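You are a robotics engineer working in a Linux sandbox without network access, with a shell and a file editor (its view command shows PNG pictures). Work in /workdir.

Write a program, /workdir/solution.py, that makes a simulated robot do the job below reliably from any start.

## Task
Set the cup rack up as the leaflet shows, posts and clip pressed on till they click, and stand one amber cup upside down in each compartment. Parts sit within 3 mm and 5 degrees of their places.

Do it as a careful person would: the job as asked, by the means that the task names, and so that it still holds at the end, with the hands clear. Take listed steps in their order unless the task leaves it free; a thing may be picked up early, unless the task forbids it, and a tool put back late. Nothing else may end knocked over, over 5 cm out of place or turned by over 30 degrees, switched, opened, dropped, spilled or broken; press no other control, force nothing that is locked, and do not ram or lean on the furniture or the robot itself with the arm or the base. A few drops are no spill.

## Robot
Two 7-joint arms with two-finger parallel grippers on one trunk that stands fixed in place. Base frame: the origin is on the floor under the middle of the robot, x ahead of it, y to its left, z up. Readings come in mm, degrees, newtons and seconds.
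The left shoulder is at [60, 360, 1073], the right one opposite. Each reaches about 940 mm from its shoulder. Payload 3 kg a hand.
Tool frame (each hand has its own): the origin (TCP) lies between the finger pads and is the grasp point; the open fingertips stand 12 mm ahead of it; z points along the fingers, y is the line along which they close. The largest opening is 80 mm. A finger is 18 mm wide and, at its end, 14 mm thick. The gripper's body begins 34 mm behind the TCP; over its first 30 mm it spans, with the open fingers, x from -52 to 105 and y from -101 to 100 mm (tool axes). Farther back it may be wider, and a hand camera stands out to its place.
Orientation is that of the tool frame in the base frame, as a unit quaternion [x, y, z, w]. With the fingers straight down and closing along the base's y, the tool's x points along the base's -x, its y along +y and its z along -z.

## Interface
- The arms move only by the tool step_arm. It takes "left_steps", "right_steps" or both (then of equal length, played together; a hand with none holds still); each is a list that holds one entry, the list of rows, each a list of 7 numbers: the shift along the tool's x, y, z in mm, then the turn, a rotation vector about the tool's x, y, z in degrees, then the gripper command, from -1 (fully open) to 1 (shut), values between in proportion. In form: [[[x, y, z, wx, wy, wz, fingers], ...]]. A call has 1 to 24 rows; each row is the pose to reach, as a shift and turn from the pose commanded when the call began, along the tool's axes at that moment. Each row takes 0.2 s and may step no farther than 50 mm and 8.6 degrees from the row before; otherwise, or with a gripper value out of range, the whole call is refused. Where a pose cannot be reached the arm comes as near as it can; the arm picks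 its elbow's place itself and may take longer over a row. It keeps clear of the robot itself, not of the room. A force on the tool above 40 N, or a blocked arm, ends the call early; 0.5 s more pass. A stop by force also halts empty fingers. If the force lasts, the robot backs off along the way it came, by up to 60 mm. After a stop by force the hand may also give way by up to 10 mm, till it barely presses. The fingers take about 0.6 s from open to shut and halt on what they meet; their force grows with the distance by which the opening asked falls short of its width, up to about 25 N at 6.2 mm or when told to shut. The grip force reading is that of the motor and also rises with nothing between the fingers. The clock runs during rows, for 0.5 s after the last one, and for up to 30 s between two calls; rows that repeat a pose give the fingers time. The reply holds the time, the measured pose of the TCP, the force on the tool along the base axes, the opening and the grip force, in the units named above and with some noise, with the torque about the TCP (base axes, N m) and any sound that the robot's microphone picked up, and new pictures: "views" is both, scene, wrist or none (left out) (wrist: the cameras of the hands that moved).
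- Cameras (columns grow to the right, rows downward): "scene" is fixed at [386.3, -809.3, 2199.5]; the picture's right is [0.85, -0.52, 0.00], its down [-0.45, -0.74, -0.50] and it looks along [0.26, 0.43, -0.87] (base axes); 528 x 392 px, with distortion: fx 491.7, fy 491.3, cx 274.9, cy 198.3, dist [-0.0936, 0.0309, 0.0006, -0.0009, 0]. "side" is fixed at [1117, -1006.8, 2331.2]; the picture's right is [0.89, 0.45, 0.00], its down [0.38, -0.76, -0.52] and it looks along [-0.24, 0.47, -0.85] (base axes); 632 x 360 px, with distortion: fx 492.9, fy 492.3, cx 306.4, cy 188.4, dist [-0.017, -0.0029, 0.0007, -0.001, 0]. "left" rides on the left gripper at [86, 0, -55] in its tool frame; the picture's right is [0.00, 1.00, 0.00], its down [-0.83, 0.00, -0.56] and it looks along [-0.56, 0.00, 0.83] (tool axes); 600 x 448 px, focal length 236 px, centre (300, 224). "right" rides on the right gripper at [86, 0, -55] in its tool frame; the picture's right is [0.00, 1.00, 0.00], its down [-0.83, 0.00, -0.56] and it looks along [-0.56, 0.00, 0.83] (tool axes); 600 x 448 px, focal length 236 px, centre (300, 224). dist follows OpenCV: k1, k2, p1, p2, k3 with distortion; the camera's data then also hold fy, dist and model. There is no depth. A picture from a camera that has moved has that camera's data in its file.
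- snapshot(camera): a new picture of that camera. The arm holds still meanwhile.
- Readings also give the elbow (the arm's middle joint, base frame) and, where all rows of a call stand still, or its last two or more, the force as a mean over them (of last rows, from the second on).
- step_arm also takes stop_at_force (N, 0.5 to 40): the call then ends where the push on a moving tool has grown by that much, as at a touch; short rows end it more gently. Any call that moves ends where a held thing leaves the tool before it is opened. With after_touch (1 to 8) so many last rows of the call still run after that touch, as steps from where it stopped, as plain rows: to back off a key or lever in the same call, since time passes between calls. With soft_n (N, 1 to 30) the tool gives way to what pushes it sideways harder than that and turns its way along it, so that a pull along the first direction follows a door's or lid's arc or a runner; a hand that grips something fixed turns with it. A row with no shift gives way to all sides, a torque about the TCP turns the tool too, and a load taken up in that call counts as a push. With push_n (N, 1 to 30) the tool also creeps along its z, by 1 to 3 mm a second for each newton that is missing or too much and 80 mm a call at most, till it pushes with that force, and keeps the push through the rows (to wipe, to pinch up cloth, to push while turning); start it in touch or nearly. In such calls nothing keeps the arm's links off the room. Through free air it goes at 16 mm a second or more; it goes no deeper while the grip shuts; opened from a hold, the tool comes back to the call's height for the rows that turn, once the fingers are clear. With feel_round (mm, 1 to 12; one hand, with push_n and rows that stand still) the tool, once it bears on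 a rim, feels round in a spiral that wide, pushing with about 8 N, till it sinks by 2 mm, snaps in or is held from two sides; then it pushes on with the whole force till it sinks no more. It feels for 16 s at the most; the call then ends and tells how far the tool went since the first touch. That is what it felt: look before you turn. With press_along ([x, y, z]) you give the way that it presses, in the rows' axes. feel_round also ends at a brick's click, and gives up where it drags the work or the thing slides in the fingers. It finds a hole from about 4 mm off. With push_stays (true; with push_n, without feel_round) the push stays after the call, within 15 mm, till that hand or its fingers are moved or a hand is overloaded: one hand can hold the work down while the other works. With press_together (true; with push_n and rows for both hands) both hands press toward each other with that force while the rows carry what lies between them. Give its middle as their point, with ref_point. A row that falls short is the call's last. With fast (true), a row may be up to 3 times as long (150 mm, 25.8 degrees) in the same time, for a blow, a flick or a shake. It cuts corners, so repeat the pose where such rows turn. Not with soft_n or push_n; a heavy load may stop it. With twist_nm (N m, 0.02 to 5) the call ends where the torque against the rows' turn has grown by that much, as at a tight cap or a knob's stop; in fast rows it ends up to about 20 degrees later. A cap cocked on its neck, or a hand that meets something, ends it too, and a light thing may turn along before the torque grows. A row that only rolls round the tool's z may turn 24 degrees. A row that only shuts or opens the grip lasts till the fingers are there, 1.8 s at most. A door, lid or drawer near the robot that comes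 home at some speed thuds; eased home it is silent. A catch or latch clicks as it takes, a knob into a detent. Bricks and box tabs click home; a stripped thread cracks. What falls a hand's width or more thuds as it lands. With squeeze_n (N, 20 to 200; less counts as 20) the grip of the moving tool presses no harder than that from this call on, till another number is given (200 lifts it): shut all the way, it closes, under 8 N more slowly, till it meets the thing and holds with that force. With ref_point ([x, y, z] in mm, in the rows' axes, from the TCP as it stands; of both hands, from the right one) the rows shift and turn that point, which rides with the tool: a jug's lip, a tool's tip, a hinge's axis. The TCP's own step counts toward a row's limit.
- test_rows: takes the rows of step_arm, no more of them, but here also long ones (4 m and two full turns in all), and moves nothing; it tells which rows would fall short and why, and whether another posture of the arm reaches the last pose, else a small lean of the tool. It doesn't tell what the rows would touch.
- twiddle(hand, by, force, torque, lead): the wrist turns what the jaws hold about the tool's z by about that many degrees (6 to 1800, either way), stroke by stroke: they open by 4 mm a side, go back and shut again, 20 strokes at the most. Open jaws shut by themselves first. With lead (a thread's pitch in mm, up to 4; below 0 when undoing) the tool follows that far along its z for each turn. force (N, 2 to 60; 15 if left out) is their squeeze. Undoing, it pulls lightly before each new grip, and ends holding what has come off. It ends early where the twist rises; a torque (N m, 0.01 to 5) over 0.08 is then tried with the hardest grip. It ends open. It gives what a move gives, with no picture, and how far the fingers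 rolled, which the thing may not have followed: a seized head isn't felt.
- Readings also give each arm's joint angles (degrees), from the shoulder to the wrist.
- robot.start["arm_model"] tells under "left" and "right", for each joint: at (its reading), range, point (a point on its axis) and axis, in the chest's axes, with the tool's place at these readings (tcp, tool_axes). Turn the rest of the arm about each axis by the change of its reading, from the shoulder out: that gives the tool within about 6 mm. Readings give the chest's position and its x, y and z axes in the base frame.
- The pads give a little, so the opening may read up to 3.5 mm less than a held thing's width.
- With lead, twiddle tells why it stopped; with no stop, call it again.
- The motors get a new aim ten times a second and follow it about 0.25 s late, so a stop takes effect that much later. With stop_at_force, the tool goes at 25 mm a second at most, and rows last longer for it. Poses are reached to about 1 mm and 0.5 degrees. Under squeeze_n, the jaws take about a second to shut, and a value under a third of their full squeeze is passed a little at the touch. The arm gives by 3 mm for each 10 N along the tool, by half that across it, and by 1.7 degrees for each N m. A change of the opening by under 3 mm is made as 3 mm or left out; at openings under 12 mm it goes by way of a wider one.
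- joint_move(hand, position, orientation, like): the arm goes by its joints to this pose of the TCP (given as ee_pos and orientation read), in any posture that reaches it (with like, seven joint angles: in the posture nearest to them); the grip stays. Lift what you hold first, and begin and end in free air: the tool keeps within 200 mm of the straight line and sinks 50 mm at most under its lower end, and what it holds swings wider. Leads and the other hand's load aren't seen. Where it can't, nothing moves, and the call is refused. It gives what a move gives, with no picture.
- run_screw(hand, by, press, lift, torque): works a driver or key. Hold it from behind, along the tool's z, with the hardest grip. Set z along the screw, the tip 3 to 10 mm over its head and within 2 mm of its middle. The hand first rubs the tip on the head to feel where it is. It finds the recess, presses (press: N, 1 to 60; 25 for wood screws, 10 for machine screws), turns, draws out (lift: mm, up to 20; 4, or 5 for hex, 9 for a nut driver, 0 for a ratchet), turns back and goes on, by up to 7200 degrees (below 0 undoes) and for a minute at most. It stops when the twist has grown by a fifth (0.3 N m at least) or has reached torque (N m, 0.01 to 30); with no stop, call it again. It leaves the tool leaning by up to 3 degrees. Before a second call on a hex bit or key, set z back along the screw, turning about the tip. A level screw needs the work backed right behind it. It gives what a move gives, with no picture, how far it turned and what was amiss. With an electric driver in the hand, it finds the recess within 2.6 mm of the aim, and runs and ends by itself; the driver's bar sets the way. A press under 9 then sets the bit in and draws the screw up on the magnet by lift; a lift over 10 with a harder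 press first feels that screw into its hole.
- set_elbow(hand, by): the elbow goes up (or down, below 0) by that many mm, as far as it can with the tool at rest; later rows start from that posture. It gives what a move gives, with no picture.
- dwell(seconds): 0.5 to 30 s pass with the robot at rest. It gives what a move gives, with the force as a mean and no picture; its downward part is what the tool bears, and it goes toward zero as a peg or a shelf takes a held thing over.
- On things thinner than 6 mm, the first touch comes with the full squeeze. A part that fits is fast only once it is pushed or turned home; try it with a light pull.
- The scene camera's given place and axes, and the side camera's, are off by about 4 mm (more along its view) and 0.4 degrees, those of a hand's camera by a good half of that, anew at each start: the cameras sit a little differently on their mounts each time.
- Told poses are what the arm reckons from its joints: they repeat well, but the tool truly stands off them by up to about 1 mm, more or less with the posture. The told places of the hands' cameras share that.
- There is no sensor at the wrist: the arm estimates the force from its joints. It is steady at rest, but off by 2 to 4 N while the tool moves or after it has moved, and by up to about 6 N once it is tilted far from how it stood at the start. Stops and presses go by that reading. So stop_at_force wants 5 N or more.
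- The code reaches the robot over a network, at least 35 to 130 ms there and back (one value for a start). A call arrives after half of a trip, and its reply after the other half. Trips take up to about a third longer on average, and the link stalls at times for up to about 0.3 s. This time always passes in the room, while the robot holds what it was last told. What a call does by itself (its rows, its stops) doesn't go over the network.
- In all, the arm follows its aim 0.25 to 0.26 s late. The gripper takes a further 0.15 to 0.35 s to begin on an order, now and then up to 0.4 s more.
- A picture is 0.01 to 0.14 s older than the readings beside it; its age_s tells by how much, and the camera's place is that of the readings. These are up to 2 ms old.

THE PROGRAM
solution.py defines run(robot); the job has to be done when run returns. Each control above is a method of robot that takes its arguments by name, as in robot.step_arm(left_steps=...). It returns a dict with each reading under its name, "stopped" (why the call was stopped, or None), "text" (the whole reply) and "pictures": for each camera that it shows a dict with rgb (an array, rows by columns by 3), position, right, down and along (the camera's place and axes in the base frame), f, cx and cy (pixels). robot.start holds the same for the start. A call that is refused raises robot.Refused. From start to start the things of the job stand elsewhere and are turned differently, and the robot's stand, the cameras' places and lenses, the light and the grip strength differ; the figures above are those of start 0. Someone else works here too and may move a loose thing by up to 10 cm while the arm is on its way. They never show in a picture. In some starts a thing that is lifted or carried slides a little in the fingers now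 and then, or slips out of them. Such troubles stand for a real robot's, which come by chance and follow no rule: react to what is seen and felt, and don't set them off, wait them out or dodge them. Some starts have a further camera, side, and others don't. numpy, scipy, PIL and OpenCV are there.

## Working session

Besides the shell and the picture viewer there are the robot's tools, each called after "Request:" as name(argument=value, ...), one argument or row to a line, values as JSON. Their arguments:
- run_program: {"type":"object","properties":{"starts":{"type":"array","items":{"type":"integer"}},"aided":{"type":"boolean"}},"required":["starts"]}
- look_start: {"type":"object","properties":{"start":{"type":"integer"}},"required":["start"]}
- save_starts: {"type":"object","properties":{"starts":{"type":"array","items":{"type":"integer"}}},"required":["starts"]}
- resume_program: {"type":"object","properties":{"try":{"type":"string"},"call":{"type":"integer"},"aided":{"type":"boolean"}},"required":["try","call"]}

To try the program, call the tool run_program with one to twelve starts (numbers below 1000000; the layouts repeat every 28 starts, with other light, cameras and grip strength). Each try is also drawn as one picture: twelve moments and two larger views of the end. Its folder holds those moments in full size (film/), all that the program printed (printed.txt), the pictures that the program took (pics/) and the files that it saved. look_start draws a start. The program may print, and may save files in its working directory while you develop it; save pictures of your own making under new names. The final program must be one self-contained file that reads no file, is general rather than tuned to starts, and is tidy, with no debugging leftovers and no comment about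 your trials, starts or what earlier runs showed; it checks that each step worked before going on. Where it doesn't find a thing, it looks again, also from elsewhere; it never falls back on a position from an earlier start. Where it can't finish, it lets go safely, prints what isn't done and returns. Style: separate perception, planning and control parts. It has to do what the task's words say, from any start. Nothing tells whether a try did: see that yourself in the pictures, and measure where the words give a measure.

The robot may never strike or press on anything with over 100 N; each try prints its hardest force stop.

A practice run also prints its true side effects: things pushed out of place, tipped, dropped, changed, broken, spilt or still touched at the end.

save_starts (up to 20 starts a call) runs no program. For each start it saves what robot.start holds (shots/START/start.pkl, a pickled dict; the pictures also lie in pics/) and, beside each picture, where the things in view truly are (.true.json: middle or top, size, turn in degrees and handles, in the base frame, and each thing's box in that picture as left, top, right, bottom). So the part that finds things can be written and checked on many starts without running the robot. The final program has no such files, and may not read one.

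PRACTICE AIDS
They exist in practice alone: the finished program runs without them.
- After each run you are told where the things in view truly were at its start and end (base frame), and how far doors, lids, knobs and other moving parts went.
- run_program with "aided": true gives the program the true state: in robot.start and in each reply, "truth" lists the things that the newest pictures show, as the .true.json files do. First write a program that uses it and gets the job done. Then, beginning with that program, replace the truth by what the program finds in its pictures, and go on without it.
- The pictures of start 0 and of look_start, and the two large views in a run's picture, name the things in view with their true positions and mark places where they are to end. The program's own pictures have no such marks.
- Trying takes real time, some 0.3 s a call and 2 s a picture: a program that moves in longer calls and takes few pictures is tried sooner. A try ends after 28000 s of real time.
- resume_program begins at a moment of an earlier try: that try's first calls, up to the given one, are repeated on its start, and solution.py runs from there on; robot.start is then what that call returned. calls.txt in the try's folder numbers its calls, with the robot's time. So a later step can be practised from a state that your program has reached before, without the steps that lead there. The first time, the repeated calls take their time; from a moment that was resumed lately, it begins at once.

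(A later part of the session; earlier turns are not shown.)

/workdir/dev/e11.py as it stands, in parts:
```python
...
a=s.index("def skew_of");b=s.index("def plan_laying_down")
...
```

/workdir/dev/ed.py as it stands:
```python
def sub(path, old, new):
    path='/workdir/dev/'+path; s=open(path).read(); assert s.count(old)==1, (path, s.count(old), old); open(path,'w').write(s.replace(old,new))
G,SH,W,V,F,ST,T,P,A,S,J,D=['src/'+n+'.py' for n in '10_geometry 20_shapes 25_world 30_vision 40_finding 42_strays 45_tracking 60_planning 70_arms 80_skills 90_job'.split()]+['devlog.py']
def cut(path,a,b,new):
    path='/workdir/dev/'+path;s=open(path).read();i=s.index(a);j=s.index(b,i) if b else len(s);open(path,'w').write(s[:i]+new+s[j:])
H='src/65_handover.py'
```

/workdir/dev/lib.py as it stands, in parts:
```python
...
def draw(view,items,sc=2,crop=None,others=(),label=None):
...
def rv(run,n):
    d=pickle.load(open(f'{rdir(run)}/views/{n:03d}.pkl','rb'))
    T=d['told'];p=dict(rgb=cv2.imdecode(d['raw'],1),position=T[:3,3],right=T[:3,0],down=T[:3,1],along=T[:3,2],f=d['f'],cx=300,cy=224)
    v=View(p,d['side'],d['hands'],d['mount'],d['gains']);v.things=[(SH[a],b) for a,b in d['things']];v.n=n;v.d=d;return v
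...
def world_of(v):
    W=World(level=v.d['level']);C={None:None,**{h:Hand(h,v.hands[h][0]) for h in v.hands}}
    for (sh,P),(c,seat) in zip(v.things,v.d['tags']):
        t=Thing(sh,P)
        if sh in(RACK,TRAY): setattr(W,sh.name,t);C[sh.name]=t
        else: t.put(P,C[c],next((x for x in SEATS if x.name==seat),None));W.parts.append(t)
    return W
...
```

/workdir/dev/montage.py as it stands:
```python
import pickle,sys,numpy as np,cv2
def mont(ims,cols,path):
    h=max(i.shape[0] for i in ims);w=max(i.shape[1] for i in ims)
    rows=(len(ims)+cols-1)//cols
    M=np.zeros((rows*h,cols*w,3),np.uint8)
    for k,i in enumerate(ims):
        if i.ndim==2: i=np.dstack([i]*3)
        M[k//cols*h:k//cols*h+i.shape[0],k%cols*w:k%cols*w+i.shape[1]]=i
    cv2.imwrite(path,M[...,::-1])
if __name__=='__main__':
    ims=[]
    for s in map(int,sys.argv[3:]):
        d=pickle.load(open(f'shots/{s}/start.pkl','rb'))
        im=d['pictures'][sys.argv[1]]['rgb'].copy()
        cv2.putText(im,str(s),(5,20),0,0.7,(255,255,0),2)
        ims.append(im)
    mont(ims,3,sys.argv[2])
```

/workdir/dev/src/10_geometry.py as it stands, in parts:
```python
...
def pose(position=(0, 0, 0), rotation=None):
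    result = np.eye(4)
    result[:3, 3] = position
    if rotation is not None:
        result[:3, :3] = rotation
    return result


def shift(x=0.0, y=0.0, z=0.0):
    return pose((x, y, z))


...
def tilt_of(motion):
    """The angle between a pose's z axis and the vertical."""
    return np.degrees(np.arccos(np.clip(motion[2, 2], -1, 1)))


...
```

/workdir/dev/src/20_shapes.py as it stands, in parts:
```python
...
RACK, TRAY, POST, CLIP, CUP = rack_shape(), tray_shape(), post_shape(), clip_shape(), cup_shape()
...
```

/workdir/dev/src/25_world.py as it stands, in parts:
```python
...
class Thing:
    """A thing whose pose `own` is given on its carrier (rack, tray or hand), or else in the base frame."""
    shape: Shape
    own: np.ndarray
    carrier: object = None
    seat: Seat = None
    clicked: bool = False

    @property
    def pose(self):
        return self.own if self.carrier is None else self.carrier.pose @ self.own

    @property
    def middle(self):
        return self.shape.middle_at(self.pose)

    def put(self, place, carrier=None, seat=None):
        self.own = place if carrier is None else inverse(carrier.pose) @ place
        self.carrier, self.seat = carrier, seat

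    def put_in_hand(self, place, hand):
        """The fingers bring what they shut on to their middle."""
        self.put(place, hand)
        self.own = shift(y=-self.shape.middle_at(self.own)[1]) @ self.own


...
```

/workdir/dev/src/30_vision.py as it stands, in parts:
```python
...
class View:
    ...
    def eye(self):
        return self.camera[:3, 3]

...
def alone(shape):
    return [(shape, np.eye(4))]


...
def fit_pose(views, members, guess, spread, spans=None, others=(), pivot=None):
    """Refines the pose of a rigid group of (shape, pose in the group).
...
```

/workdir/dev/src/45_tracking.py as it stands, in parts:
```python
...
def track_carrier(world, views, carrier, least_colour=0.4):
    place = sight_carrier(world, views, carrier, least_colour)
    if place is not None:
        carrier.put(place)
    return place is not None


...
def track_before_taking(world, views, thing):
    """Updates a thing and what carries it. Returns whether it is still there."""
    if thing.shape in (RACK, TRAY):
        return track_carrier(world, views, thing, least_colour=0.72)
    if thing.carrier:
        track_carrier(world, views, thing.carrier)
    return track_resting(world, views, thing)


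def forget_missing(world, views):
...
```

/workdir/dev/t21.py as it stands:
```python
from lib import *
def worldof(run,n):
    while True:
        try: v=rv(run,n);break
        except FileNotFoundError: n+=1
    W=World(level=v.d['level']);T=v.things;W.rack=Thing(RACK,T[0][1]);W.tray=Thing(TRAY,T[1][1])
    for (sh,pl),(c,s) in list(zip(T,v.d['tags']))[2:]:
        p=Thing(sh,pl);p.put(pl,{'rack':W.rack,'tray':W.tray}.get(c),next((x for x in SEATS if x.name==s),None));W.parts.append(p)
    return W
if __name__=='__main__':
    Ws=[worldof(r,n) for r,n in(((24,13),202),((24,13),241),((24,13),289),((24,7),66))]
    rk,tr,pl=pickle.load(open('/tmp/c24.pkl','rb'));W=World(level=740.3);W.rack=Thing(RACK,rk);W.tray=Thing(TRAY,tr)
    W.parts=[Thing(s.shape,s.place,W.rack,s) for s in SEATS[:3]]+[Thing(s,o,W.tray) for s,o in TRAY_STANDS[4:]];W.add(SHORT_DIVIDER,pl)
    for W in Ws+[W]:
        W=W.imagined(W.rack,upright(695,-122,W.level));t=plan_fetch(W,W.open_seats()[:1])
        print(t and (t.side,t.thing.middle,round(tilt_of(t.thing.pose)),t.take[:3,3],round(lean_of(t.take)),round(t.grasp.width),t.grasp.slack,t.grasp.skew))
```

```bash
cd /workdir/dev; cat lib.py t21.py | head -90; cat src/42_strays.py
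```

```text
import glob,sys,pickle,json,time
for f in sorted(glob.glob('/workdir/dev/src/*.py')): exec(compile(open(f).read(),f,'exec'))
from montage import mont
def shot(s,side):
    d=pickle.load(open(f'/workdir/shots/{s}/start.pkl','rb'))
    hands={h:(pose(d[h+'_ee_pos'],Rotation.from_quat(d[h+'_orientation']).as_matrix()),d[h+'_finger_gap']) for h in('left','right')}
    return View(d['pictures'][side],side,hands)
def truth(s): return json.load(open(f'/workdir/shots/{s}/pics/000_scene.true.json'))['things']
def draw(view,items,sc=2,crop=None,others=(),label=None):
    im=cv2.resize(view.raw,None,fx=sc,fy=sc,interpolation=cv2.INTER_CUBIC)
    cols=[(0,255,255),(255,0,255),(255,255,0),(0,255,0)]
    for k,(sh,pl) in enumerate(items):
        eye=apply(inverse(pl),view.eye);o=sh.outline(eye);o=o[~hidden_by(sh.solids,eye,o[:,:3],-0.25-0.012*sh.width)]
        P=apply(pl,o[:,:3])
        if sh.name!='pads': P=P[view.sees(P,others)]
        for u in (view.project(P)+.5)*sc-.5: cv2.circle(im,(int(u[0]*16),int(u[1]*16)),12,cols[k%4],-1,cv2.LINE_AA,4)
    if crop is not None:
        c=view.project(np.array(crop[0],float))*sc;w,h=crop[1:]
        im=cv2.getRectSubPix(im,(w,h),(float(round(c[0])),float(round(c[1]))))
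    im=im[::-1,::-1].copy()
    if label: cv2.putText(im,str(label),(3,14),0,0.5,(255,255,0),1)
    return im
np.set_printoptions(precision=2,suppress=True,linewidth=170)
def oldview(path,gap=80):
    p=json.load(open(path[:-4]+'.json'));p['rgb']=cv2.imread(path)[...,::-1].copy();side=path.split('_')[-1][:-4]
    v0=shot(0,side);rel=inverse(v0.tool)@v0.told
    cam=pose(p['position'],Rotation.from_matrix(np.array([p[k] for k in('right','down','along')]).T).as_matrix())
    return View(p,side,{side:(cam@inverse(rel),gap)})
def resid(sg,x,reach=3):
    rise,pk,sl=sg.profiles(x,reach)
    bend = np.minimum(rise[:, :-2] - 2 * rise[:, 1:-1] + rise[:, 2:], -1e-6)
    fr = np.clip(0.5 * (rise[:, :-2] - rise[:, 2:]) / bend, -0.5, 0.5)
    found = (np.arange(1, rise.shape[1] - 1) + fr) * .5 - reach
    w=pk[:,1:-1]*np.exp(-.5*(found/1.5)**2);b=w.argmax(1);r=np.arange(len(b))
    return found[r,b],w[r,b]
SH={s.name:s for s in (RACK,TRAY,POST,CLIP,CUP,*DIVIDERS)}
def rdir(run): return glob.glob(f'/workdir/runs/{run:03d}_*')[0] if isinstance(run,int) else f'/workdir/runs/{run[0]:03d}_start{run[1]}'
def rv(run,n):
    d=pickle.load(open(f'{rdir(run)}/views/{n:03d}.pkl','rb'))
    T=d['told'];p=dict(rgb=cv2.imdecode(d['raw'],1),position=T[:3,3],right=T[:3,0],down=T[:3,1],along=T[:3,2],f=d['f'],cx=300,cy=224)
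    v=View(p,d['side'],d['hands'],d['mount'],d['gains']);v.things=[(SH[a],b) for a,b in d['things']];v.n=n;v.d=d;return v
def orth(v,O,A,B,ar,br,s,grid=10,label=None):
    a=np.arange(ar[0],ar[1],1/s);b=np.arange(br[1],br[0],-1/s)
    X=np.array(O)+a[None,:,None]*np.array(A)+b[:,None,None]*np.array(B)
    uv=v.project(X).astype(np.float32)
    im=cv2.remap(v.raw,uv[...,0],uv[...,1],cv2.INTER_CUBIC);ov=im.copy()
    if grid:
        for g in range(int(np.ceil(ar[0]/grid))*grid,int(ar[1]),grid):
            x=int(round((g-ar[0])*s));cv2.line(ov,(x,0),(x,9999),(0,255,255),1);cv2.putText(im,str(g),(x+1,10),0,0.35,(255,0,255),1)
        for g in range(int(np.ceil(br[0]/grid))*grid,int(br[1]),grid):
            y=int(round((br[1]-g)*s));cv2.line(ov,(0,y),(9999,y),(0,255,255),1);cv2.putText(im,str(g),(1,y-1),0,0.35,(255,0,255),1)
        im=cv2.addWeighted(im,0.8,ov,0.2,0)
    if label is not None: cv2.putText(im,str(label),(3,im.shape[0]-4),0,0.45,(255,255,0),1)
    return im
def facing(v,O,ar,br,s,grid=10):
    d=unit((np.array(O)-v.eye)*[1,1,0]);return orth(v,O,np.cross(d,UP),UP,ar,br,s,grid,getattr(v,'n',''))
def anchored(v,ref,members=None):
    """move the view's camera so that the rack it sees lies at ref"""
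    r0=v.things[0][1];mem=members or alone(RACK)
    P,f=fit_pose([v],mem,r0,(4,4,3,.5,.5,2),(4,4,0,0,0,1.5),v.things[1:])
    M=ref@inverse(P);v.camera=M@v.camera;v.hands={k:(M@t,g) for k,(t,g) in v.hands.items()};v.tool=M@v.tool
    v.things=[(s,ref@inverse(r0)@p) for s,p in v.things];v.sup=f.support;return v
def parfit(views,make,x0,place,sig,its=8,skip=None,tols=(2.5,2,1.5,1.2,1,.8,.7,.6)):
    """make(x)->Shape ; place(x,view)->pose"""
    x=np.array(x0,float);sig=np.array(sig,float)
    for it,tol in zip(range(its),tols):
        J=[];R=[];W=[]
        for v in views:
            sh=make(x);pl=place(x,v);eye=apply(inverse(pl),v.eye);o=sh.outline(eye)
            ok=~hidden_by(sh.solids,eye,o[:,:3],-0.25-0.012*sh.width)
            ok&=v.sees(apply(pl,o[:,:3]),[(s,p) for s,p in v.things if np.linalg.norm(p[:3,3]-pl[:3,3])>12 or s.name!=sh.name])
            px=v.project(apply(pl,o[:,:3]));al=unit(v.project(apply(pl,o[:,:3]+.1*o[:,3:6]))-px);ac=al[:,::-1]*[-1,1]
            j=np.zeros((len(o),len(x)))
            for k in range(len(x)):
                x2=x.copy();x2[k]+=1e-3;p2=place(x2,v);o2=make(x2).outline(apply(inverse(p2),v.eye))
                if len(o2)==len(o): j[:,k]=((v.project(apply(p2,o2[:,:3]))-px)*ac).sum(1)/1e-3
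            offs=np.arange(-7,7.01,.25);sp=px[:,None]+offs[:,None]*ac[:,None]
            c=sum(sample(v.rgb,sp+t*al[:,None]) for t in(-1,0,1))/3
            rise=np.linalg.norm(c[:,4:]-c[:,:-4],axis=2);of=offs[2:-2]
            st=rise**2/(rise**2+(5+.06*c[:,2:-2].mean(2))**2)*(rise>=maximum_filter1d(rise,11,axis=1))
            w=st*np.exp(-.5*(of/tol)**2);b=w.argmax(1);r=np.arange(len(b))
            J.append(j[ok]);R.append(of[b][ok]);W.append(w[r,b][ok])
        J=np.vstack(J);R=np.concatenate(R);W=np.concatenate(W)
        N=(J.T*W)@J+np.diag(sig**-2.);x=x+np.linalg.solve(N,(J.T*W)@R-(x-x0)/sig**2)
    return x,W.mean(),len(W),np.sqrt(np.diag(np.linalg.inv(N)))
def fixline(a,b,n):
    a,b=np.array(a,float),np.array(b,float);s=(np.arange(n)[:,None]+.5)/n
    return np.c_[a+s*(b-a),np.tile([*unit(b-a),0,0,0],(n,1))]
def show(run,ns,cols=2,sc=1,overlay=True,path='/tmp/a.png'):
    ims=[]
# ======================================================================================
# Perception: finding a part that may lie in any way
# ======================================================================================

# For a part's colour: how far things of other colours, and the bare table, pass for it.
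LOOKALIKES = {"grey": {"table": 1.0, "tan": 0.6, "orange": 0.0, "blue": 0.6, "red": 0.6},
              "amber": {"orange": 0.9, "red": 1.0}, "red": {"orange": 0.3, "amber": 1.0}}
CLUE_STEP = 2
STRAY_AREA = ((560.0, 960.0), (-680.0, 480.0))


class Clues:
    """What the pixels of a view say about a part that is not among the known things.

    A pixel speaks for the part where it has its colour unexpectedly, and against it where it has another.
    """

    def __init__(self, view, colour, level, others):
        rows, columns = np.mgrid[:view.raw.shape[0]:CLUE_STEP, :view.raw.shape[1]:CLUE_STEP]
        pixels = np.c_[columns.ravel(), rows.ravel()]
        spots = view.onto_level(pixels, level)
        alike = {colour: 1.0, **LOOKALIKES.get(colour, {})}
        expected, free = np.full(len(spots), alike.get("table", 0.0)), view.sees(spots).astype(float)
        for shape, place in others:
            outline = view.project(apply(place, shape.skin))
            low, high = outline.min(axis=0) - 8, outline.max(axis=0) + 8
            near = np.flatnonzero(np.all((pixels > low) & (pixels < high), axis=1))
            halo = 2.5 * alike.get(shape.colour, 0)
            hits = first_hits(shape.solids, apply(inverse(place), view.eye), apply(inverse(place), spots[near]), halo)
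            free[near] = np.minimum(free[near], hits)
            if shape.colour in alike:
                expected[near[hits < 1]] = alike[shape.colour]
        mask = 1 - np.max([view.mask(c) for c in COLOURS], axis=0) if colour == "grey" else view.mask(colour)
        mask = maximum_filter(mask, 1 if colour == "grey" else 3)
        votes = mask[rows, columns] * (2 - expected.reshape(rows.shape)) - 1
        depths = (free * np.linalg.norm(spots - view.eye, axis=1)).reshape(rows.shape)
        self.view, self.image = view, np.float32(np.dstack([votes, depths]))
        self.pixels = pixels[(cv2.blur(votes, (2, 2)).ravel() > 0.3) & (free > 0)]

    def rate(self, bodies):
        """For bodies given by their points: the mean vote of the pixels on each, times the size of its silhouette."""
        pixels = self.view.project(bodies)
        votes, depths = np.moveaxis(sample(self.image, pixels / CLUE_STEP), -1, 0)
        distances = np.linalg.norm(bodies - self.view.eye, axis=2)
        x, y = np.moveaxis(pixels - pixels.mean(axis=1, keepdims=True), -1, 0) * distances / self.view.focal
        sizes = np.abs((x * x).mean(axis=1) * (y * y).mean(axis=1) - (x * y).mean(axis=1) ** 2) ** 0.25
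        return sizes * (votes * (distances < depths + 8)).mean(axis=1)


class StraySearch:
    """A search in some views for a part that is not among the other (shape, pose)."""

    def __init__(self, views, shape, level, others):
        self.views, self.shape, self.level, self.others = views, shape, level, others
        self.random = np.random.default_rng(0)
        self.clues = [Clues(view, shape.colour, level, others) for view in views]
        points = np.vstack([self.random.permutation(shape.body)[:20], self.random.choice(shape.skin, 50)])
        self.points = (points - shape.height / 2 * UP) * (1 - 3 / np.ptp(shape.skin, axis=0))
        self.heights = np.full(np.ptp(STRAY_AREA, axis=1).astype(int)[::-1] // 5, level + MAT_HEIGHT, np.float32)
        known = obstacle_points(others)
        columns, rows = np.clip(np.rint(self.on_map(known)), 0, np.array(self.heights.shape[::-1]) - 1).astype(int).T
        np.maximum.at(self.heights, (rows, columns), known[:, 2])
        self.heights = maximum_filter(self.heights, 3)

    @staticmethod
    def on_map(points):
        return (points[..., :2] - np.min(STRAY_AREA, axis=1)) / 5

    def footing(self, bodies):
        """For bodies given by their points: how likely each is at rest there, on the table or on a known thing."""
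        heights = sample(self.heights, self.on_map(bodies))
        sunk, afloat = self.level - bodies[..., 2].min(axis=1), (bodies[..., 2] - heights).min(axis=1)
        return (np.median(heights, axis=1) > 0) * (1 - ramp(sunk, 0, 12)) * (1 - 0.5 * ramp(afloat, 6, 18))

    def rate(self, middles, turns):
        bodies = middles[:, None] + self.points @ turns.as_matrix().transpose(0, 2, 1)
        scores = sum(clue.rate(bodies) for clue in self.clues)
        return np.minimum(scores, scores * self.footing(bodies))

    def evolve(self, middles, turns, scale):
        """Replaces each pose by the best of many that lie about `scale` away from it."""
        brood = 1500 // len(middles)
        parents = np.repeat(np.arange(len(middles)), brood)
        steps = self.random.normal(0, scale, (len(parents), 6)) * self.random.integers(0, 2, (len(parents), 6))
        steps[::brood] = 0
        levers = np.linalg.norm(np.cross(self.points[:, None], np.eye(3)), axis=2).mean(axis=0)
        middles, turns = middles[parents] + steps[:, :3], turns[parents] * Rotation.from_rotvec(steps[:, 3:] / levers)
        best = self.rate(middles, turns).reshape(-1, brood).argmax(axis=1) + np.arange(0, len(parents), brood)
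        return middles[best], turns[best]

    def guesses(self, near=None):
        """The poses that the colours speak for, anywhere or near a point, the likeliest first."""
        middles = np.vstack([np.zeros((0, 3))] + [clue.view.onto_level(clue.pixels, self.level + height)
                                                  for clue in self.clues for height in (10, 25, 45, 65, 85)])
        if near is not None:
            middles = middles[np.linalg.norm(middles - near, axis=1) < 80]
        if not len(middles):
            return []
        middles = self.random.choice(middles, 12000)
        angles = [self.random.choice(choice, len(middles))
                  for choice in (range(360), (-20, -10, 0, 0, 10, 20), (0, 30, 60, 90, 90))]
        turns = Rotation.from_euler("ZXY", np.transpose(angles), degrees=True)
        for count, scales in ((80, (14, 10, 10, 7, 7, 5)), (12, (7, 5, 4, 3, 3, 2, 2, 1.5, 1)), (12, ())):
            kept = spread_best(middles, self.rate(middles, turns), count, 12)
            middles, turns = middles[kept], turns[kept]
            for scale in scales:
                middles, turns = self.evolve(middles, turns, scale)
        return [pose(middle, rotation) @ shift(z=-self.shape.height / 2)
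                for middle, rotation, score in zip(middles, turns.as_matrix(), self.rate(middles, turns)) if score > 0]

    def hints(self):
        """Up to two poses, well apart, that are worth a closer look."""
        guesses = self.guesses()
        middles = np.array([self.shape.middle_at(guess) for guess in guesses])
        return [guesses[k] for k in spread_best(middles, -np.arange(len(middles)), 2, 90)]

    def find(self, hint):
        """The pose near a hint that colours and edges agree on, or None."""
        def merit(place, fit):
            body = apply(place @ shift(z=self.shape.height / 2), self.points)[None]
            colours = max(0.0, sum(clue.rate(body)[0] for clue in self.clues))
            return fit.support * np.sqrt(fit.edges * self.footing(body)[0]) * colours ** 0.25

        guesses = [hint, *self.guesses(self.shape.middle_at(hint))[:4]]
        results = [fit_free(self.views, self.shape, guess, self.others) for guess in guesses]
        for place, fit in sorted(results, key=lambda result: -merit(*result)):
            if merit(place, fit) > 4 and confirmed(self.views, self.shape, place, fit, self.others):
                return place
        return None


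def spread_best(points, scores, count, spacing):
    """The indices of the best points that keep a distance from each other."""
    kept, left = [], np.argsort(-scores)
    while len(left) and len(kept) < count:
        kept.append(left[0])
        left = left[np.linalg.norm(points[left] - points[left[0]], axis=1) > spacing]
    return kept


def fit_free(views, shape, guess, others):
    """Fits a pose that may be off in every way, or upside down."""
    middle, results = shift(z=shape.height / 2), []
    sideways = (0, 3, 3, 14, 0, 0) if shape.rounds else (3, 0.2 * np.ptp(shape.skin[:, 1]), 3, 0, 0, 0)
    for place in (guess, guess @ middle @ turn(y=180) @ inverse(middle)):
        for spans in ((6, 6, 8, 0, 0, 0), (3, 0, 3, 0, 14, 0), sideways, (3, 3, 5, 0, 0, 0)):
            place, fit = fit_pose(views, alone(shape), place, (5, 5, 5, 6, 8, 6), spans, others, place @ middle)
        results.append((place, fit))
    return max(results, key=lambda result: result[1].support)
```

```bash
cd /workdir/dev; sed -n '88,120p' lib.py; cat > t22.py <<'E'
from lib import *
ims=[]
for n in (458,459,468,469):
    v=rv((28,13),n)
    held=[t for t,g in zip(v.things,v.d['tags']) if g[0] in('left','right')]
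    print(n,[(p[:3,3],tilt_of(p)) for s,p in held],[(t['name'],t['centre'],t['tilt']) for t in v.d['truth'] or [] if 'cup' in t['name'] and t['centre'][2]>810])
    ims.append(draw(v,held,1,label=n))
cv2.imwrite('/tmp/a.png',np.vstack([np.hstack(ims[:2]),np.hstack(ims[2:])])[...,::-1])
E
python3 t22.py
```

```text
    return np.c_[a+s*(b-a),np.tile([*unit(b-a),0,0,0],(n,1))]
def show(run,ns,cols=2,sc=1,overlay=True,path='/tmp/a.png'):
    ims=[]
    for n in ns:
        v=rv(*n) if isinstance(n,tuple) else rv(run,n);ims.append(draw(v,v.things if overlay else [],sc,label=n))
    mont(ims,cols,path)
import re
def logof(run): return open(f'{rdir(run)}/log.txt').read()
class Hand:
    def __init__(s,side,pose): s.side,s.pose=side,pose
def world_of(v):
    W=World(level=v.d['level']);C={None:None,**{h:Hand(h,v.hands[h][0]) for h in v.hands}}
    for (sh,P),(c,seat) in zip(v.things,v.d['tags']):
        t=Thing(sh,P)
        if sh in(RACK,TRAY): setattr(W,sh.name,t);C[sh.name]=t
        else: t.put(P,C[c],next((x for x in SEATS if x.name==seat),None));W.parts.append(t)
    return W
def held_pairs(runs,word):
    for run in runs:
        for blk in logof(run).split('\n== ')[1:]:
            name=blk.split('\n')[0];m=re.search(r'#(\d+) look . insert/both',blk)
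            if name.endswith(word) and m:
                vs=[rv(run,int(m[1])+k) for k in(0,1)];W=world_of(vs[0])
                if track_together(W,*vs,W.rack): yield (run[1],int(m[1]),name),W,vs,[p for p in W.parts if isinstance(p.carrier,Hand)][0]
458 [(array([740.25,  42.72, 898.42]), np.float64(45.440323211495674))] [('amber cup', [741.0, 9.0, 929.0], 45)]
459 [(array([740.25,  42.72, 898.42]), np.float64(45.440323211495674))] [('amber cup', [741.0, 9.0, 929.0], 45)]
468 [(array([690.19, 162.31, 846.54]), np.float64(43.99459953036579))] [('amber cup', [690.0, 129.0, 880.0], 45)]
469 [(array([690.19, 162.31, 846.54]), np.float64(43.99459953036579))] [('amber cup', [690.0, 129.0, 880.0], 45)]
```

View /tmp/a.png

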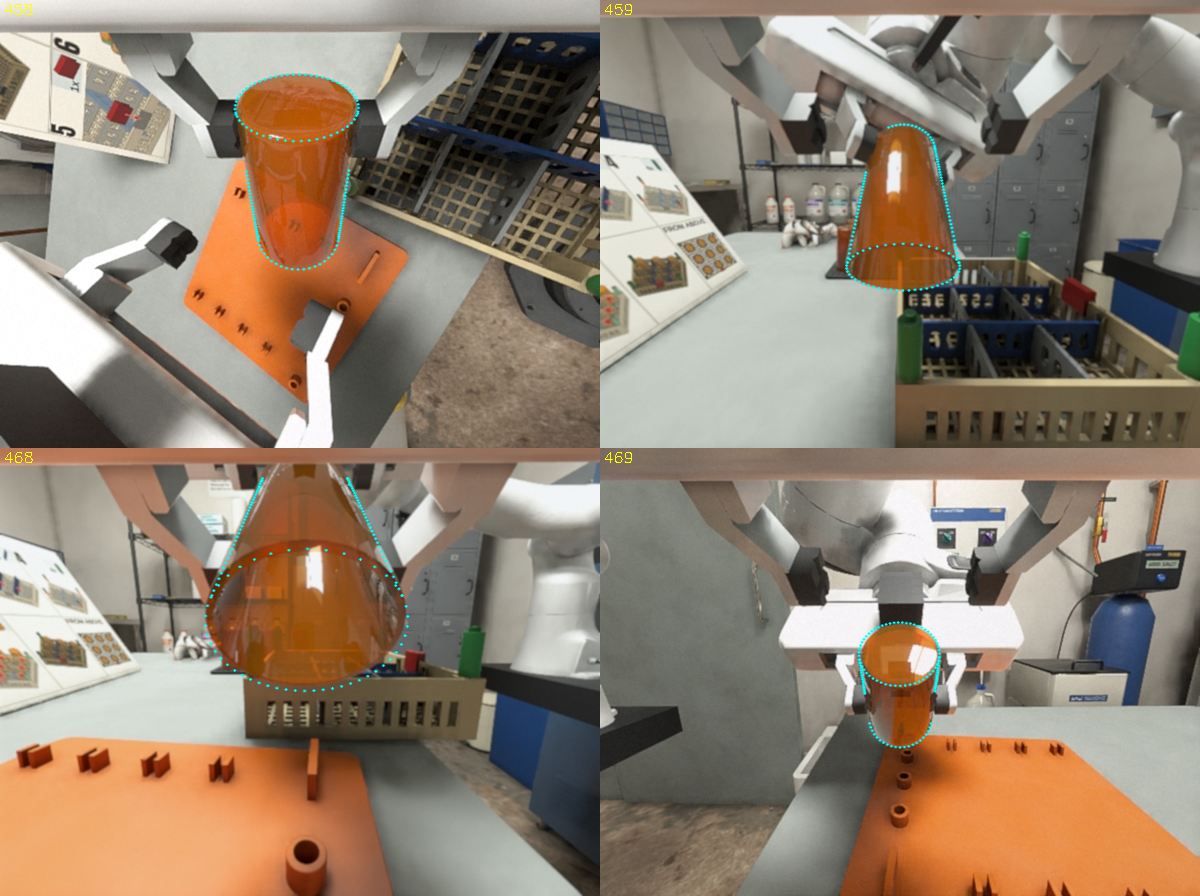

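```bash
cd /workdir/dev; sed -n '/^class Sighting/,$p' src/30_vision.py; cat > t22.py <<'E'
from lib import *
vs=[rv((28,13),n) for n in (468,469)]
W=world_of(vs[0]);part=[p for p in W.parts if isinstance(p.carrier,Hand)][0]
others=W.others(part);shape=CUP;middle=shift(z=shape.height/2)
for use in (vs,vs[:1],vs[1:]):
    place=part.pose
    for spans in ((6, 6, 8, 0, 0, 0), (3, 0, 3, 0, 14, 0), (0, 3, 3, 14, 0, 0), (3, 3, 5, 0, 0, 0)):
        place, fit = fit_pose(use, alone(shape), place, (5, 5, 5, 6, 8, 6), spans, others, place @ middle)
        print(place[:3,3],fit)
    print()
E
python3 t22.py
```

```text
class Sighting:
    """A shape in a view. `place` gives its pose for the unknowns of a fit."""
    view: View
    shape: Shape
    place: callable
    others: tuple = ()
    screened: bool = True

    def profiles(self, unknowns, reach):
        """Edge strength across each visible edge, within `reach` pixels, and how the edge moves with the unknowns."""
        view, place = self.view, self.place(unknowns)
        outline = self.shape.outline(apply(inverse(place), view.eye))
        if self.screened:
            outline = outline[view.sees(apply(place, outline[:, :3]), self.others)]
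        points = outline[:, :3]
        pixels = view.project(apply(place, points))
        along = unit(view.project(apply(place, points + 0.1 * outline[:, 3:6])) - pixels)
        across = along[:, ::-1] * [-1, 1]
        brighter = ((view.project(apply(place, points + 0.1 * outline[:, 6:])) - pixels) * across).sum(axis=1)
        slopes = np.zeros((len(points), len(unknowns)))
        for k, step in enumerate(0.01 * np.eye(len(unknowns))):
            slopes[:, k] = ((view.project(apply(self.place(unknowns + step), points)) - pixels) * across).sum(1) / 0.01

        offsets = np.arange(-reach - 2, reach + 2.01, PROFILE_STEP)
        spots = pixels[:, None] + offsets[:, None] * across[:, None]
        before, middle, after = (sample(view.rgb, spots + t * along[:, None]) for t in (-1, 0, 1))
        colours = (before + middle + after) / 3
        steps = colours[:, 5:-3] - colours[:, 3:-5]
        rise = np.linalg.norm(steps, axis=2) * (steps.sum(axis=2) * brighter[:, None] >= -1e-6)
        drift = np.linalg.norm(after - before, axis=2)[:, 4:-4] / 2
        floor = 5 + 0.06 * colours[:, 4:-4].mean(axis=2)
        strength = rise ** 2 / (rise ** 2 + floor ** 2 + 4 * drift ** 2)
        tinted = np.maximum(sample(view.mask(self.shape.colour), spots), 0.6 * sample(view.mask("glare"), spots))
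        strength *= 0.75 if self.shape.glossy else 0.25 + 0.75 * np.maximum(tinted[:, :-8], tinted[:, 8:])
        strength *= view.framed(spots[:, 4:-4], 2)
        return rise, strength * (rise >= maximum_filter1d(rise, 7, axis=1)), slopes


@dataclass
class Fit:
    unknowns: np.ndarray
    support: float
    edges: int
    doubt: np.ndarray


def search_edges(peaks, slopes, spans, reach):
    """The change of the unknowns, within their spans, that lays the most edges on those seen."""
    thin = max(1, len(peaks) // 300)
    peaks, slopes = peaks[::thin], slopes[::thin]
    pace = np.maximum(np.sqrt(np.mean(slopes ** 2, axis=0)), 1e-6)
    counts = np.minimum(np.ceil(spans * pace / 0.7), 15000 ** (1 / np.count_nonzero(spans)) // 2).astype(int)
    grid = np.stack(np.meshgrid(*[np.linspace(-s, s, 2 * n + 1) for s, n in zip(spans, counts)]), -1)
    grid = grid.reshape(-1, len(spans))
    blur = max(0.7, 0.8 * np.max(spans * pace / np.maximum(counts, 1))) / PROFILE_STEP
    wide = np.pad(peaks, ((0, 0), (12, 12)))
    wide = np.max([np.roll(wide, k, axis=1) * np.exp(-0.5 * (k / blur) ** 2) for k in range(-10, 11)], axis=0)
    columns = np.clip(np.rint((grid @ slopes.T + reach) / PROFILE_STEP) + 12, 0, wide.shape[1] - 1).astype(int)
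    scores = wide[np.arange(len(peaks)), columns].mean(axis=1)
    scores -= 0.01 * ((grid / np.maximum(spans, 1e-6)) ** 2).sum(axis=1)
    return grid[np.argmax(scores)]


def fit_edges(sightings, spread, spans=None):
    """Fits the unknowns, expected within `spread` of zero, so that the shapes' edges meet those seen.

    With `spans`, the unknowns are first searched that far to either side.
    """
    spread = np.asarray(spread, float)
    unknowns = np.zeros(len(spread))

    def measure(reach):
        return [np.vstack(part) for part in zip(*(s.profiles(unknowns, reach) for s in sightings))]

    slopes = measure(1)[2]
    if len(slopes) < 10:
        return Fit(unknowns, 0.0, 0, spread)
    if spans is not None:
        spans = np.asarray(spans, float)
        reach = int(np.clip(np.percentile(np.abs(slopes) @ spans, 90), 4, 45))
        unknowns = search_edges(*measure(reach)[1:], spans, reach)

    reach, support, normal = 4, 0.0, np.diag(spread ** -2.0)
    for tolerances in ((1.5, 1.2, 0.9), (0.8, 0.6, 0.5, 0.5)):
        rise, peaks, slopes = measure(reach)
        if len(slopes) < 10:
            return Fit(unknowns, 0.0, 0, spread)
        bend = np.minimum(rise[:, :-2] - 2 * rise[:, 1:-1] + rise[:, 2:], -1e-6)
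        fraction = np.clip(0.5 * (rise[:, :-2] - rise[:, 2:]) / bend, -0.5, 0.5)
        found = (np.arange(1, rise.shape[1] - 1) + fraction) * PROFILE_STEP - reach
        change, rows = np.zeros(len(spread)), np.arange(len(slopes))
        for tolerance in tolerances:
            weights = peaks[:, 1:-1] * np.exp(-0.5 * ((found - (slopes @ change)[:, None]) / tolerance) ** 2)
            best = weights.argmax(axis=1)
            weighted = slopes.T * weights[rows, best]
            normal = weighted @ slopes + np.diag(spread ** -2.0)
            change = np.linalg.solve(normal, weighted @ found[rows, best] - unknowns / spread ** 2)
            support = float(weights[rows, best].mean())
        unknowns = unknowns + change
    return Fit(unknowns, support, len(slopes), np.sqrt(np.diag(np.linalg.inv(normal))))


def alone(shape):
    return [(shape, np.eye(4))]


def placed_at(place, members):
    return [(shape, place @ own) for shape, own in members]


def obstacle_points(others):
    return np.vstack([np.zeros((0, 3))] + [apply(place, shape.skin) for shape, place in others])


def fit_pose(views, members, guess, spread, spans=None, others=(), pivot=None):
    """Refines the pose of a rigid group of (shape, pose in the group).

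    The unknowns are a shift and a turn in the frame `pivot`, by default the group's own.
    """
    pivot = guess if pivot is None else pivot
    rest = inverse(pivot) @ guess
    sightings = []
    for k, (shape, own) in enumerate(members):
        screens = [*others, *placed_at(guess, members[:k] + members[k + 1:])]
        sightings += [Sighting(view, shape, lambda step, tail=rest @ own: pivot @ nudge(step) @ tail, screens)
                      for view in views]
    fit = fit_edges(sightings, spread, spans)
    return pivot @ nudge(fit.unknowns) @ rest, fit


def pads_sighting(view):
    """The view's own finger pads, for a fit whose first six unknowns move the camera in the tool frame."""
    return Sighting(view, pads_shape(view.gap), lambda x: view.tool @ inverse(nudge(x)), screened=False)


[690.35 160.41 848.41] Fit(unknowns=array([ 0.47, -0.04,  3.98, -0.15,  0.16, -5.57]), support=0.26023891198308713, edges=226, doubt=array([0.08, 0.12, 0.16, 0.14, 0.12, 3.64]))
[689.34 163.61 845.49] Fit(unknowns=array([-1.03, -0.28,  0.07,  0.48, -0.75, -4.46]), support=0.1306422370460385, edges=228, doubt=array([0.1 , 0.23, 0.32, 0.19, 0.18, 2.83]))
[687.2  173.87 832.84] Fit(unknowns=array([-0.1 , -3.57, -0.39,  1.36, -0.05, -1.5 ]), support=0.04792156018750213, edges=245, doubt=array([0.18, 0.19, 0.24, 0.21, 0.24, 1.16]))
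[675.16 239.5  779.61] Fit(unknowns=array([ 0.73,  1.75, -0.8 ,  0.1 , -0.36, -0.63]), support=0.04237633457829672, edges=114, doubt=array([0.36, 0.37, 3.39, 0.62, 0.35, 0.79]))

[690.4  160.42 848.38] Fit(unknowns=array([ 0.37,  0.01,  3.96, -0.22, -0.02, -2.3 ]), support=0.32975506018657585, edges=116, doubt=array([0.1 , 0.15, 0.16, 0.17, 0.16, 4.47]))
[688.96 162.19 846.91] Fit(unknowns=array([-1.37,  0.52,  2.03, -0.25, -0.72,  0.81]), support=0.16667144142375548, edges=111, doubt=array([0.17, 0.36, 0.31, 0.4 , 0.23, 3.58]))
[686.71 174.85 833.29] Fit(unknowns=array([-0.89, -3.87, -2.55,  3.04, -0.8 ,  2.31]), support=0.07946196303984018, edges=120, doubt=array([0.23, 0.21, 0.31, 0.21, 0.28, 1.72]))
[670.49 237.19 776.7 ] Fit(unknowns=array([-1.29, -2.17, -0.79,  1.07,  0.64,  0.1 ]), support=0.06651689369047326, edges=42, doubt=array([2.13, 1.57, 4.41, 1.33, 0.3 , 4.8 ]))

[690.83 167.98 844.3 ] Fit(unknowns=array([ 1.59,  1.52, -4.15,  0.71,  0.25, -1.07]), support=0.3710692098446776, edges=105, doubt=array([0.22, 0.35, 0.55, 0.29, 0.32, 5.45]))
[692.85 170.18 841.55] Fit(unknowns=array([ 1.29, -1.3 ,  0.84,  0.28, -1.34, -2.65]), support=0.20409812757350135, edges=110, doubt=array([0.22, 0.65, 1.17, 0.53, 0.32, 4.43]))
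[688.37 188.92 837.72] Fit(unknowns=array([-0.26, -2.73, -1.55, 11.53,  0.26, -1.03]), support=0.07750535217856175, edges=115, doubt=array([0.48, 0.64, 1.26, 0.54, 0.57, 1.83]))
[670.49 258.18 793.42] Fit(unknowns=array([-1.66, -0.42,  0.3 ,  0.42,  0.04,  0.79]), support=0.04402499748994591, edges=77, doubt=array([0.62, 1.01, 0.82, 0.6 , 0.35, 0.6 ]))
```

```bash
cd /workdir/dev; cat src/10_geometry.py; cat >> t22.py <<'E'
R=part.pose[:3,:3];print('orthonormality error',np.abs(R@R.T-np.eye(3)).max())
E
python3 t22.py | tail -1
```

```text
"""Sets the cup rack up as its leaflet shows and stands a cup in each compartment.

Lengths are in mm and angles in degrees. A pose is a 4 x 4 matrix.
"""
from collections import Counter
from contextlib import suppress
from dataclasses import dataclass, field, replace
from functools import cached_property, lru_cache, partial
from itertools import chain, islice, product

import cv2
import numpy as np
from scipy.ndimage import maximum_filter, maximum_filter1d
from scipy.spatial import cKDTree
from scipy.spatial.distance import cdist
from scipy.spatial.transform import Rotation

# ======================================================================================
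# Geometry
# ======================================================================================

UP = np.array([0.0, 0.0, 1.0])


def pose(position=(0, 0, 0), rotation=None):
    result = np.eye(4)
    result[:3, 3] = position
    if rotation is not None:
        result[:3, :3] = rotation
    return result


def shift(x=0.0, y=0.0, z=0.0):
    return pose((x, y, z))


def turn(x=0.0, y=0.0, z=0.0):
    """The turn by a rotation vector."""
    return pose(rotation=cv2.Rodrigues(np.radians([x, y, z]))[0])


def nudge(step):
    """The pose of six numbers: a shift and a rotation vector."""
    return shift(*step[:3]) @ turn(*step[3:6])


def as_step(motion):
    """The inverse of nudge."""
    return np.r_[motion[:3, 3], Rotation.from_matrix(motion[:3, :3]).as_rotvec(degrees=True)]


def inverse(motion):
    back = motion[:3, :3].T
    return pose(-back @ motion[:3, 3], back)


def apply(motion, points):
    return np.asarray(points, float) @ motion[:3, :3].T + motion[:3, 3]


def upright(x, y, z, yaw=0.0):
    return shift(x, y, z) @ turn(z=yaw)


def yaw_of(motion):
    return np.degrees(np.arctan2(motion[1, 0], motion[0, 0]))


def tilt_of(motion):
    """The angle between a pose's z axis and the vertical."""
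    return np.degrees(np.arccos(np.clip(motion[2, 2], -1, 1)))


def unit(vectors):
    return vectors / np.maximum(np.linalg.norm(vectors, axis=-1, keepdims=True), 1e-9)


def apart(first, second):
    """The distance and the angle between two poses."""
    step = as_step(inverse(first) @ second)
    return np.linalg.norm(step[:3]), np.linalg.norm(step[3:])


def between(first, second, share):
    return first @ nudge(share * as_step(inverse(first) @ second))


# A solid is convex: an array of planes (normal, offset) whose values are negative inside it.

def box(xs, ys, zs):
    planes = []
    for axis, span in zip(np.eye(3), (xs, ys, zs)):
        planes += [[*-axis, min(span)], [*axis, -max(span)]]
    return np.array(planes)


def frustum(r0, z0, r1, z1):
    slope = (r1 - r0) / (z1 - z0)
    sides = [[np.cos(a), np.sin(a), -slope, slope * z0 - r0] for a in np.radians(np.arange(0, 360, 22.5))]
    return np.array(sides + [[0, 0, -1, z0], [0, 0, 1, -z1]])


def first_hits(solids, eye, points, margin=0.0):
    """After what share of its way each ray from the eye to a point meets the solids, grown by a margin; else 1."""
    rays, shares = points - eye, np.ones(len(points))
    for planes in solids:
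        height = planes[:, :3] @ eye + planes[:, 3] - margin
        rate = rays @ planes[:, :3].T
        rate[np.abs(rate) < 1e-9] = 1e-9
        crossing = -height / rate
        enter = np.where(rate < 0, crossing, 0).max(axis=1, initial=0)
        leave = np.where(rate > 0, crossing, 1).min(axis=1)
        shares = np.where(enter < np.minimum(leave, shares), enter, shares)
    return shares


def hidden_by(solids, eye, points, margin=0.0):
    """Which points the solids, grown by a margin, hide from the eye."""
    return first_hits(solids, eye, points, margin) < 1 - 0.5 / np.linalg.norm(points - eye, axis=1)


def clearance(solids, points):
    """A lower bound of the distance from the points to the solids; negative where one is inside."""
    return min((points @ planes[:, :3].T + planes[:, 3]).max(axis=1).min() for planes in solids)


# An outline is an array of edge samples: a point, the direction of the edge there, and the
# direction toward its brighter side (zero where that depends on what lies behind).

def line(start, end, spacing=4.0, bright=(0, 0, 0)):
    start, end = np.array(start, float), np.array(end, float)
    count = max(1, round(np.linalg.norm(end - start) / spacing))
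    shares = (np.arange(count)[:, None] + 0.5) / count
    return np.c_[start + shares * (end - start), np.tile([*unit(end - start), *bright], (count, 1))]


def polyline(corners, spacing=4.0, bright=(0, 0, 0)):
    return np.vstack([line(a, b, spacing, bright) for a, b in zip(corners, corners[1:])])


def circle(radius, z, count, bright_outside=0):
    angles = np.linspace(0, 2 * np.pi, count, endpoint=False)
    outward = np.c_[np.cos(angles), np.sin(angles), np.zeros(count)]
    return np.c_[radius * outward + z * UP, np.cross(UP, outward), bright_outside * outward]


def moved(outline, x=0.0, y=0.0, z=0.0):
    return outline + np.r_[x, y, z, np.zeros(6)]


def mirrored(outline, *axes):
    """The outline with its mirror images across the given axes."""
    for axis in axes:
        flip = np.ones(9)
        flip[axis::3] = -1
        outline = np.vstack([outline, outline * flip])
    return outline


def flanks(r0, z0, r1, z1, eye, spacing=2.5):
    """The two lines along which the eye sees a frustum end."""
    slope = (r1 - r0) / (z1 - z0)
    cosine = (r0 + slope * (eye[2] - z0)) / max(np.hypot(eye[0], eye[1]), 1e-6)
    if abs(cosine) >= 1:
        return np.zeros((0, 9))
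    angles = np.arctan2(eye[1], eye[0]) + np.array([-1, 1]) * np.arccos(cosine)
    return np.vstack([line((r0 * c, r0 * s, z0), (r1 * c, r1 * s, z1), spacing)
                      for c, s in zip(np.cos(angles), np.sin(angles))])


def lattice(xs, ys, zs):
    return np.array(list(product(xs, ys, zs)), float)


orthonormality error 0.025725768207036648
```

```bash
cd /workdir/dev; python3 - <<'E'
from ed import *
sub(G,'''    back = motion[:3, :3].T
    return pose(-back @ motion[:3, 3], back)
''','''    return np.linalg.inv(motion)
''')
sub(W,'''    clicked: bool = False

    @property
    def pose''','''    clicked: bool = False
    doubted: bool = False

    @property
    def pose''')
sub(T,'''    """Updates a thing and what carries it. Returns whether it is still there."""
    if thing.shape in (RACK, TRAY):
        return track_carrier(world, views, thing, least_colour=0.72)
''','''    """Updates a thing and what carries it. Returns whether it is still there.

    A shifted rack or tray can fit by its edges, so its colour is judged strictly, though not twice in a row.
    """
    if thing.shape in (RACK, TRAY):
        thing.doubted = not track_carrier(world, views, thing, least_colour=0.4 if thing.doubted else 0.72)
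        return not thing.doubted
''')
E
grep -n "TROUBLE\|FOUND\|rescue\|DROP\|ROOM\|^==" ../runs/028_start8/log.txt | cut -c1-200 | head -60
```

```text
1:== finding the rack and the tray
35:== drawing the rack near
47:== drawing the tray near
67:== far long divider
93:DROP planned near long divider 52.54
94:== near long divider
95:DROP now
97:TROUBLE the load slipped in the left hand
98:== looking again
155:   FOUND long divider [71, 73, 76, 78] [703.  170.2 756.4] t66 true ([703.0, 169.0, 758.0], 66)
157:== drawing the rack near
169:   rescue left [701.4 113.3 762.5] lean 0.0 w 41.31 14 (0, 0, 0) cpu 0.88
176:TROUBLE the fingers shut to 4 mm instead of 41 mm
177:== looking again
233:   FOUND long divider [107, 109, 112, 114] [703.3 169.7 772. ] t6 true ([701.0, 169.0, 770.0], 0)
243:== near long divider
295:TROUBLE the long divider does not go in
296:== looking again
304:== near long divider
357:TROUBLE the long divider does not go in
358:== looking again
367:== near long divider
419:TROUBLE the long divider does not go in
420:== looking again
428:== near long divider
479:TROUBLE the long divider does not go in
480:== looking again
488:== putting the held part down
494:== sliding the tray back
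506:== sliding the rack back
516:== withdrawing the hands
```

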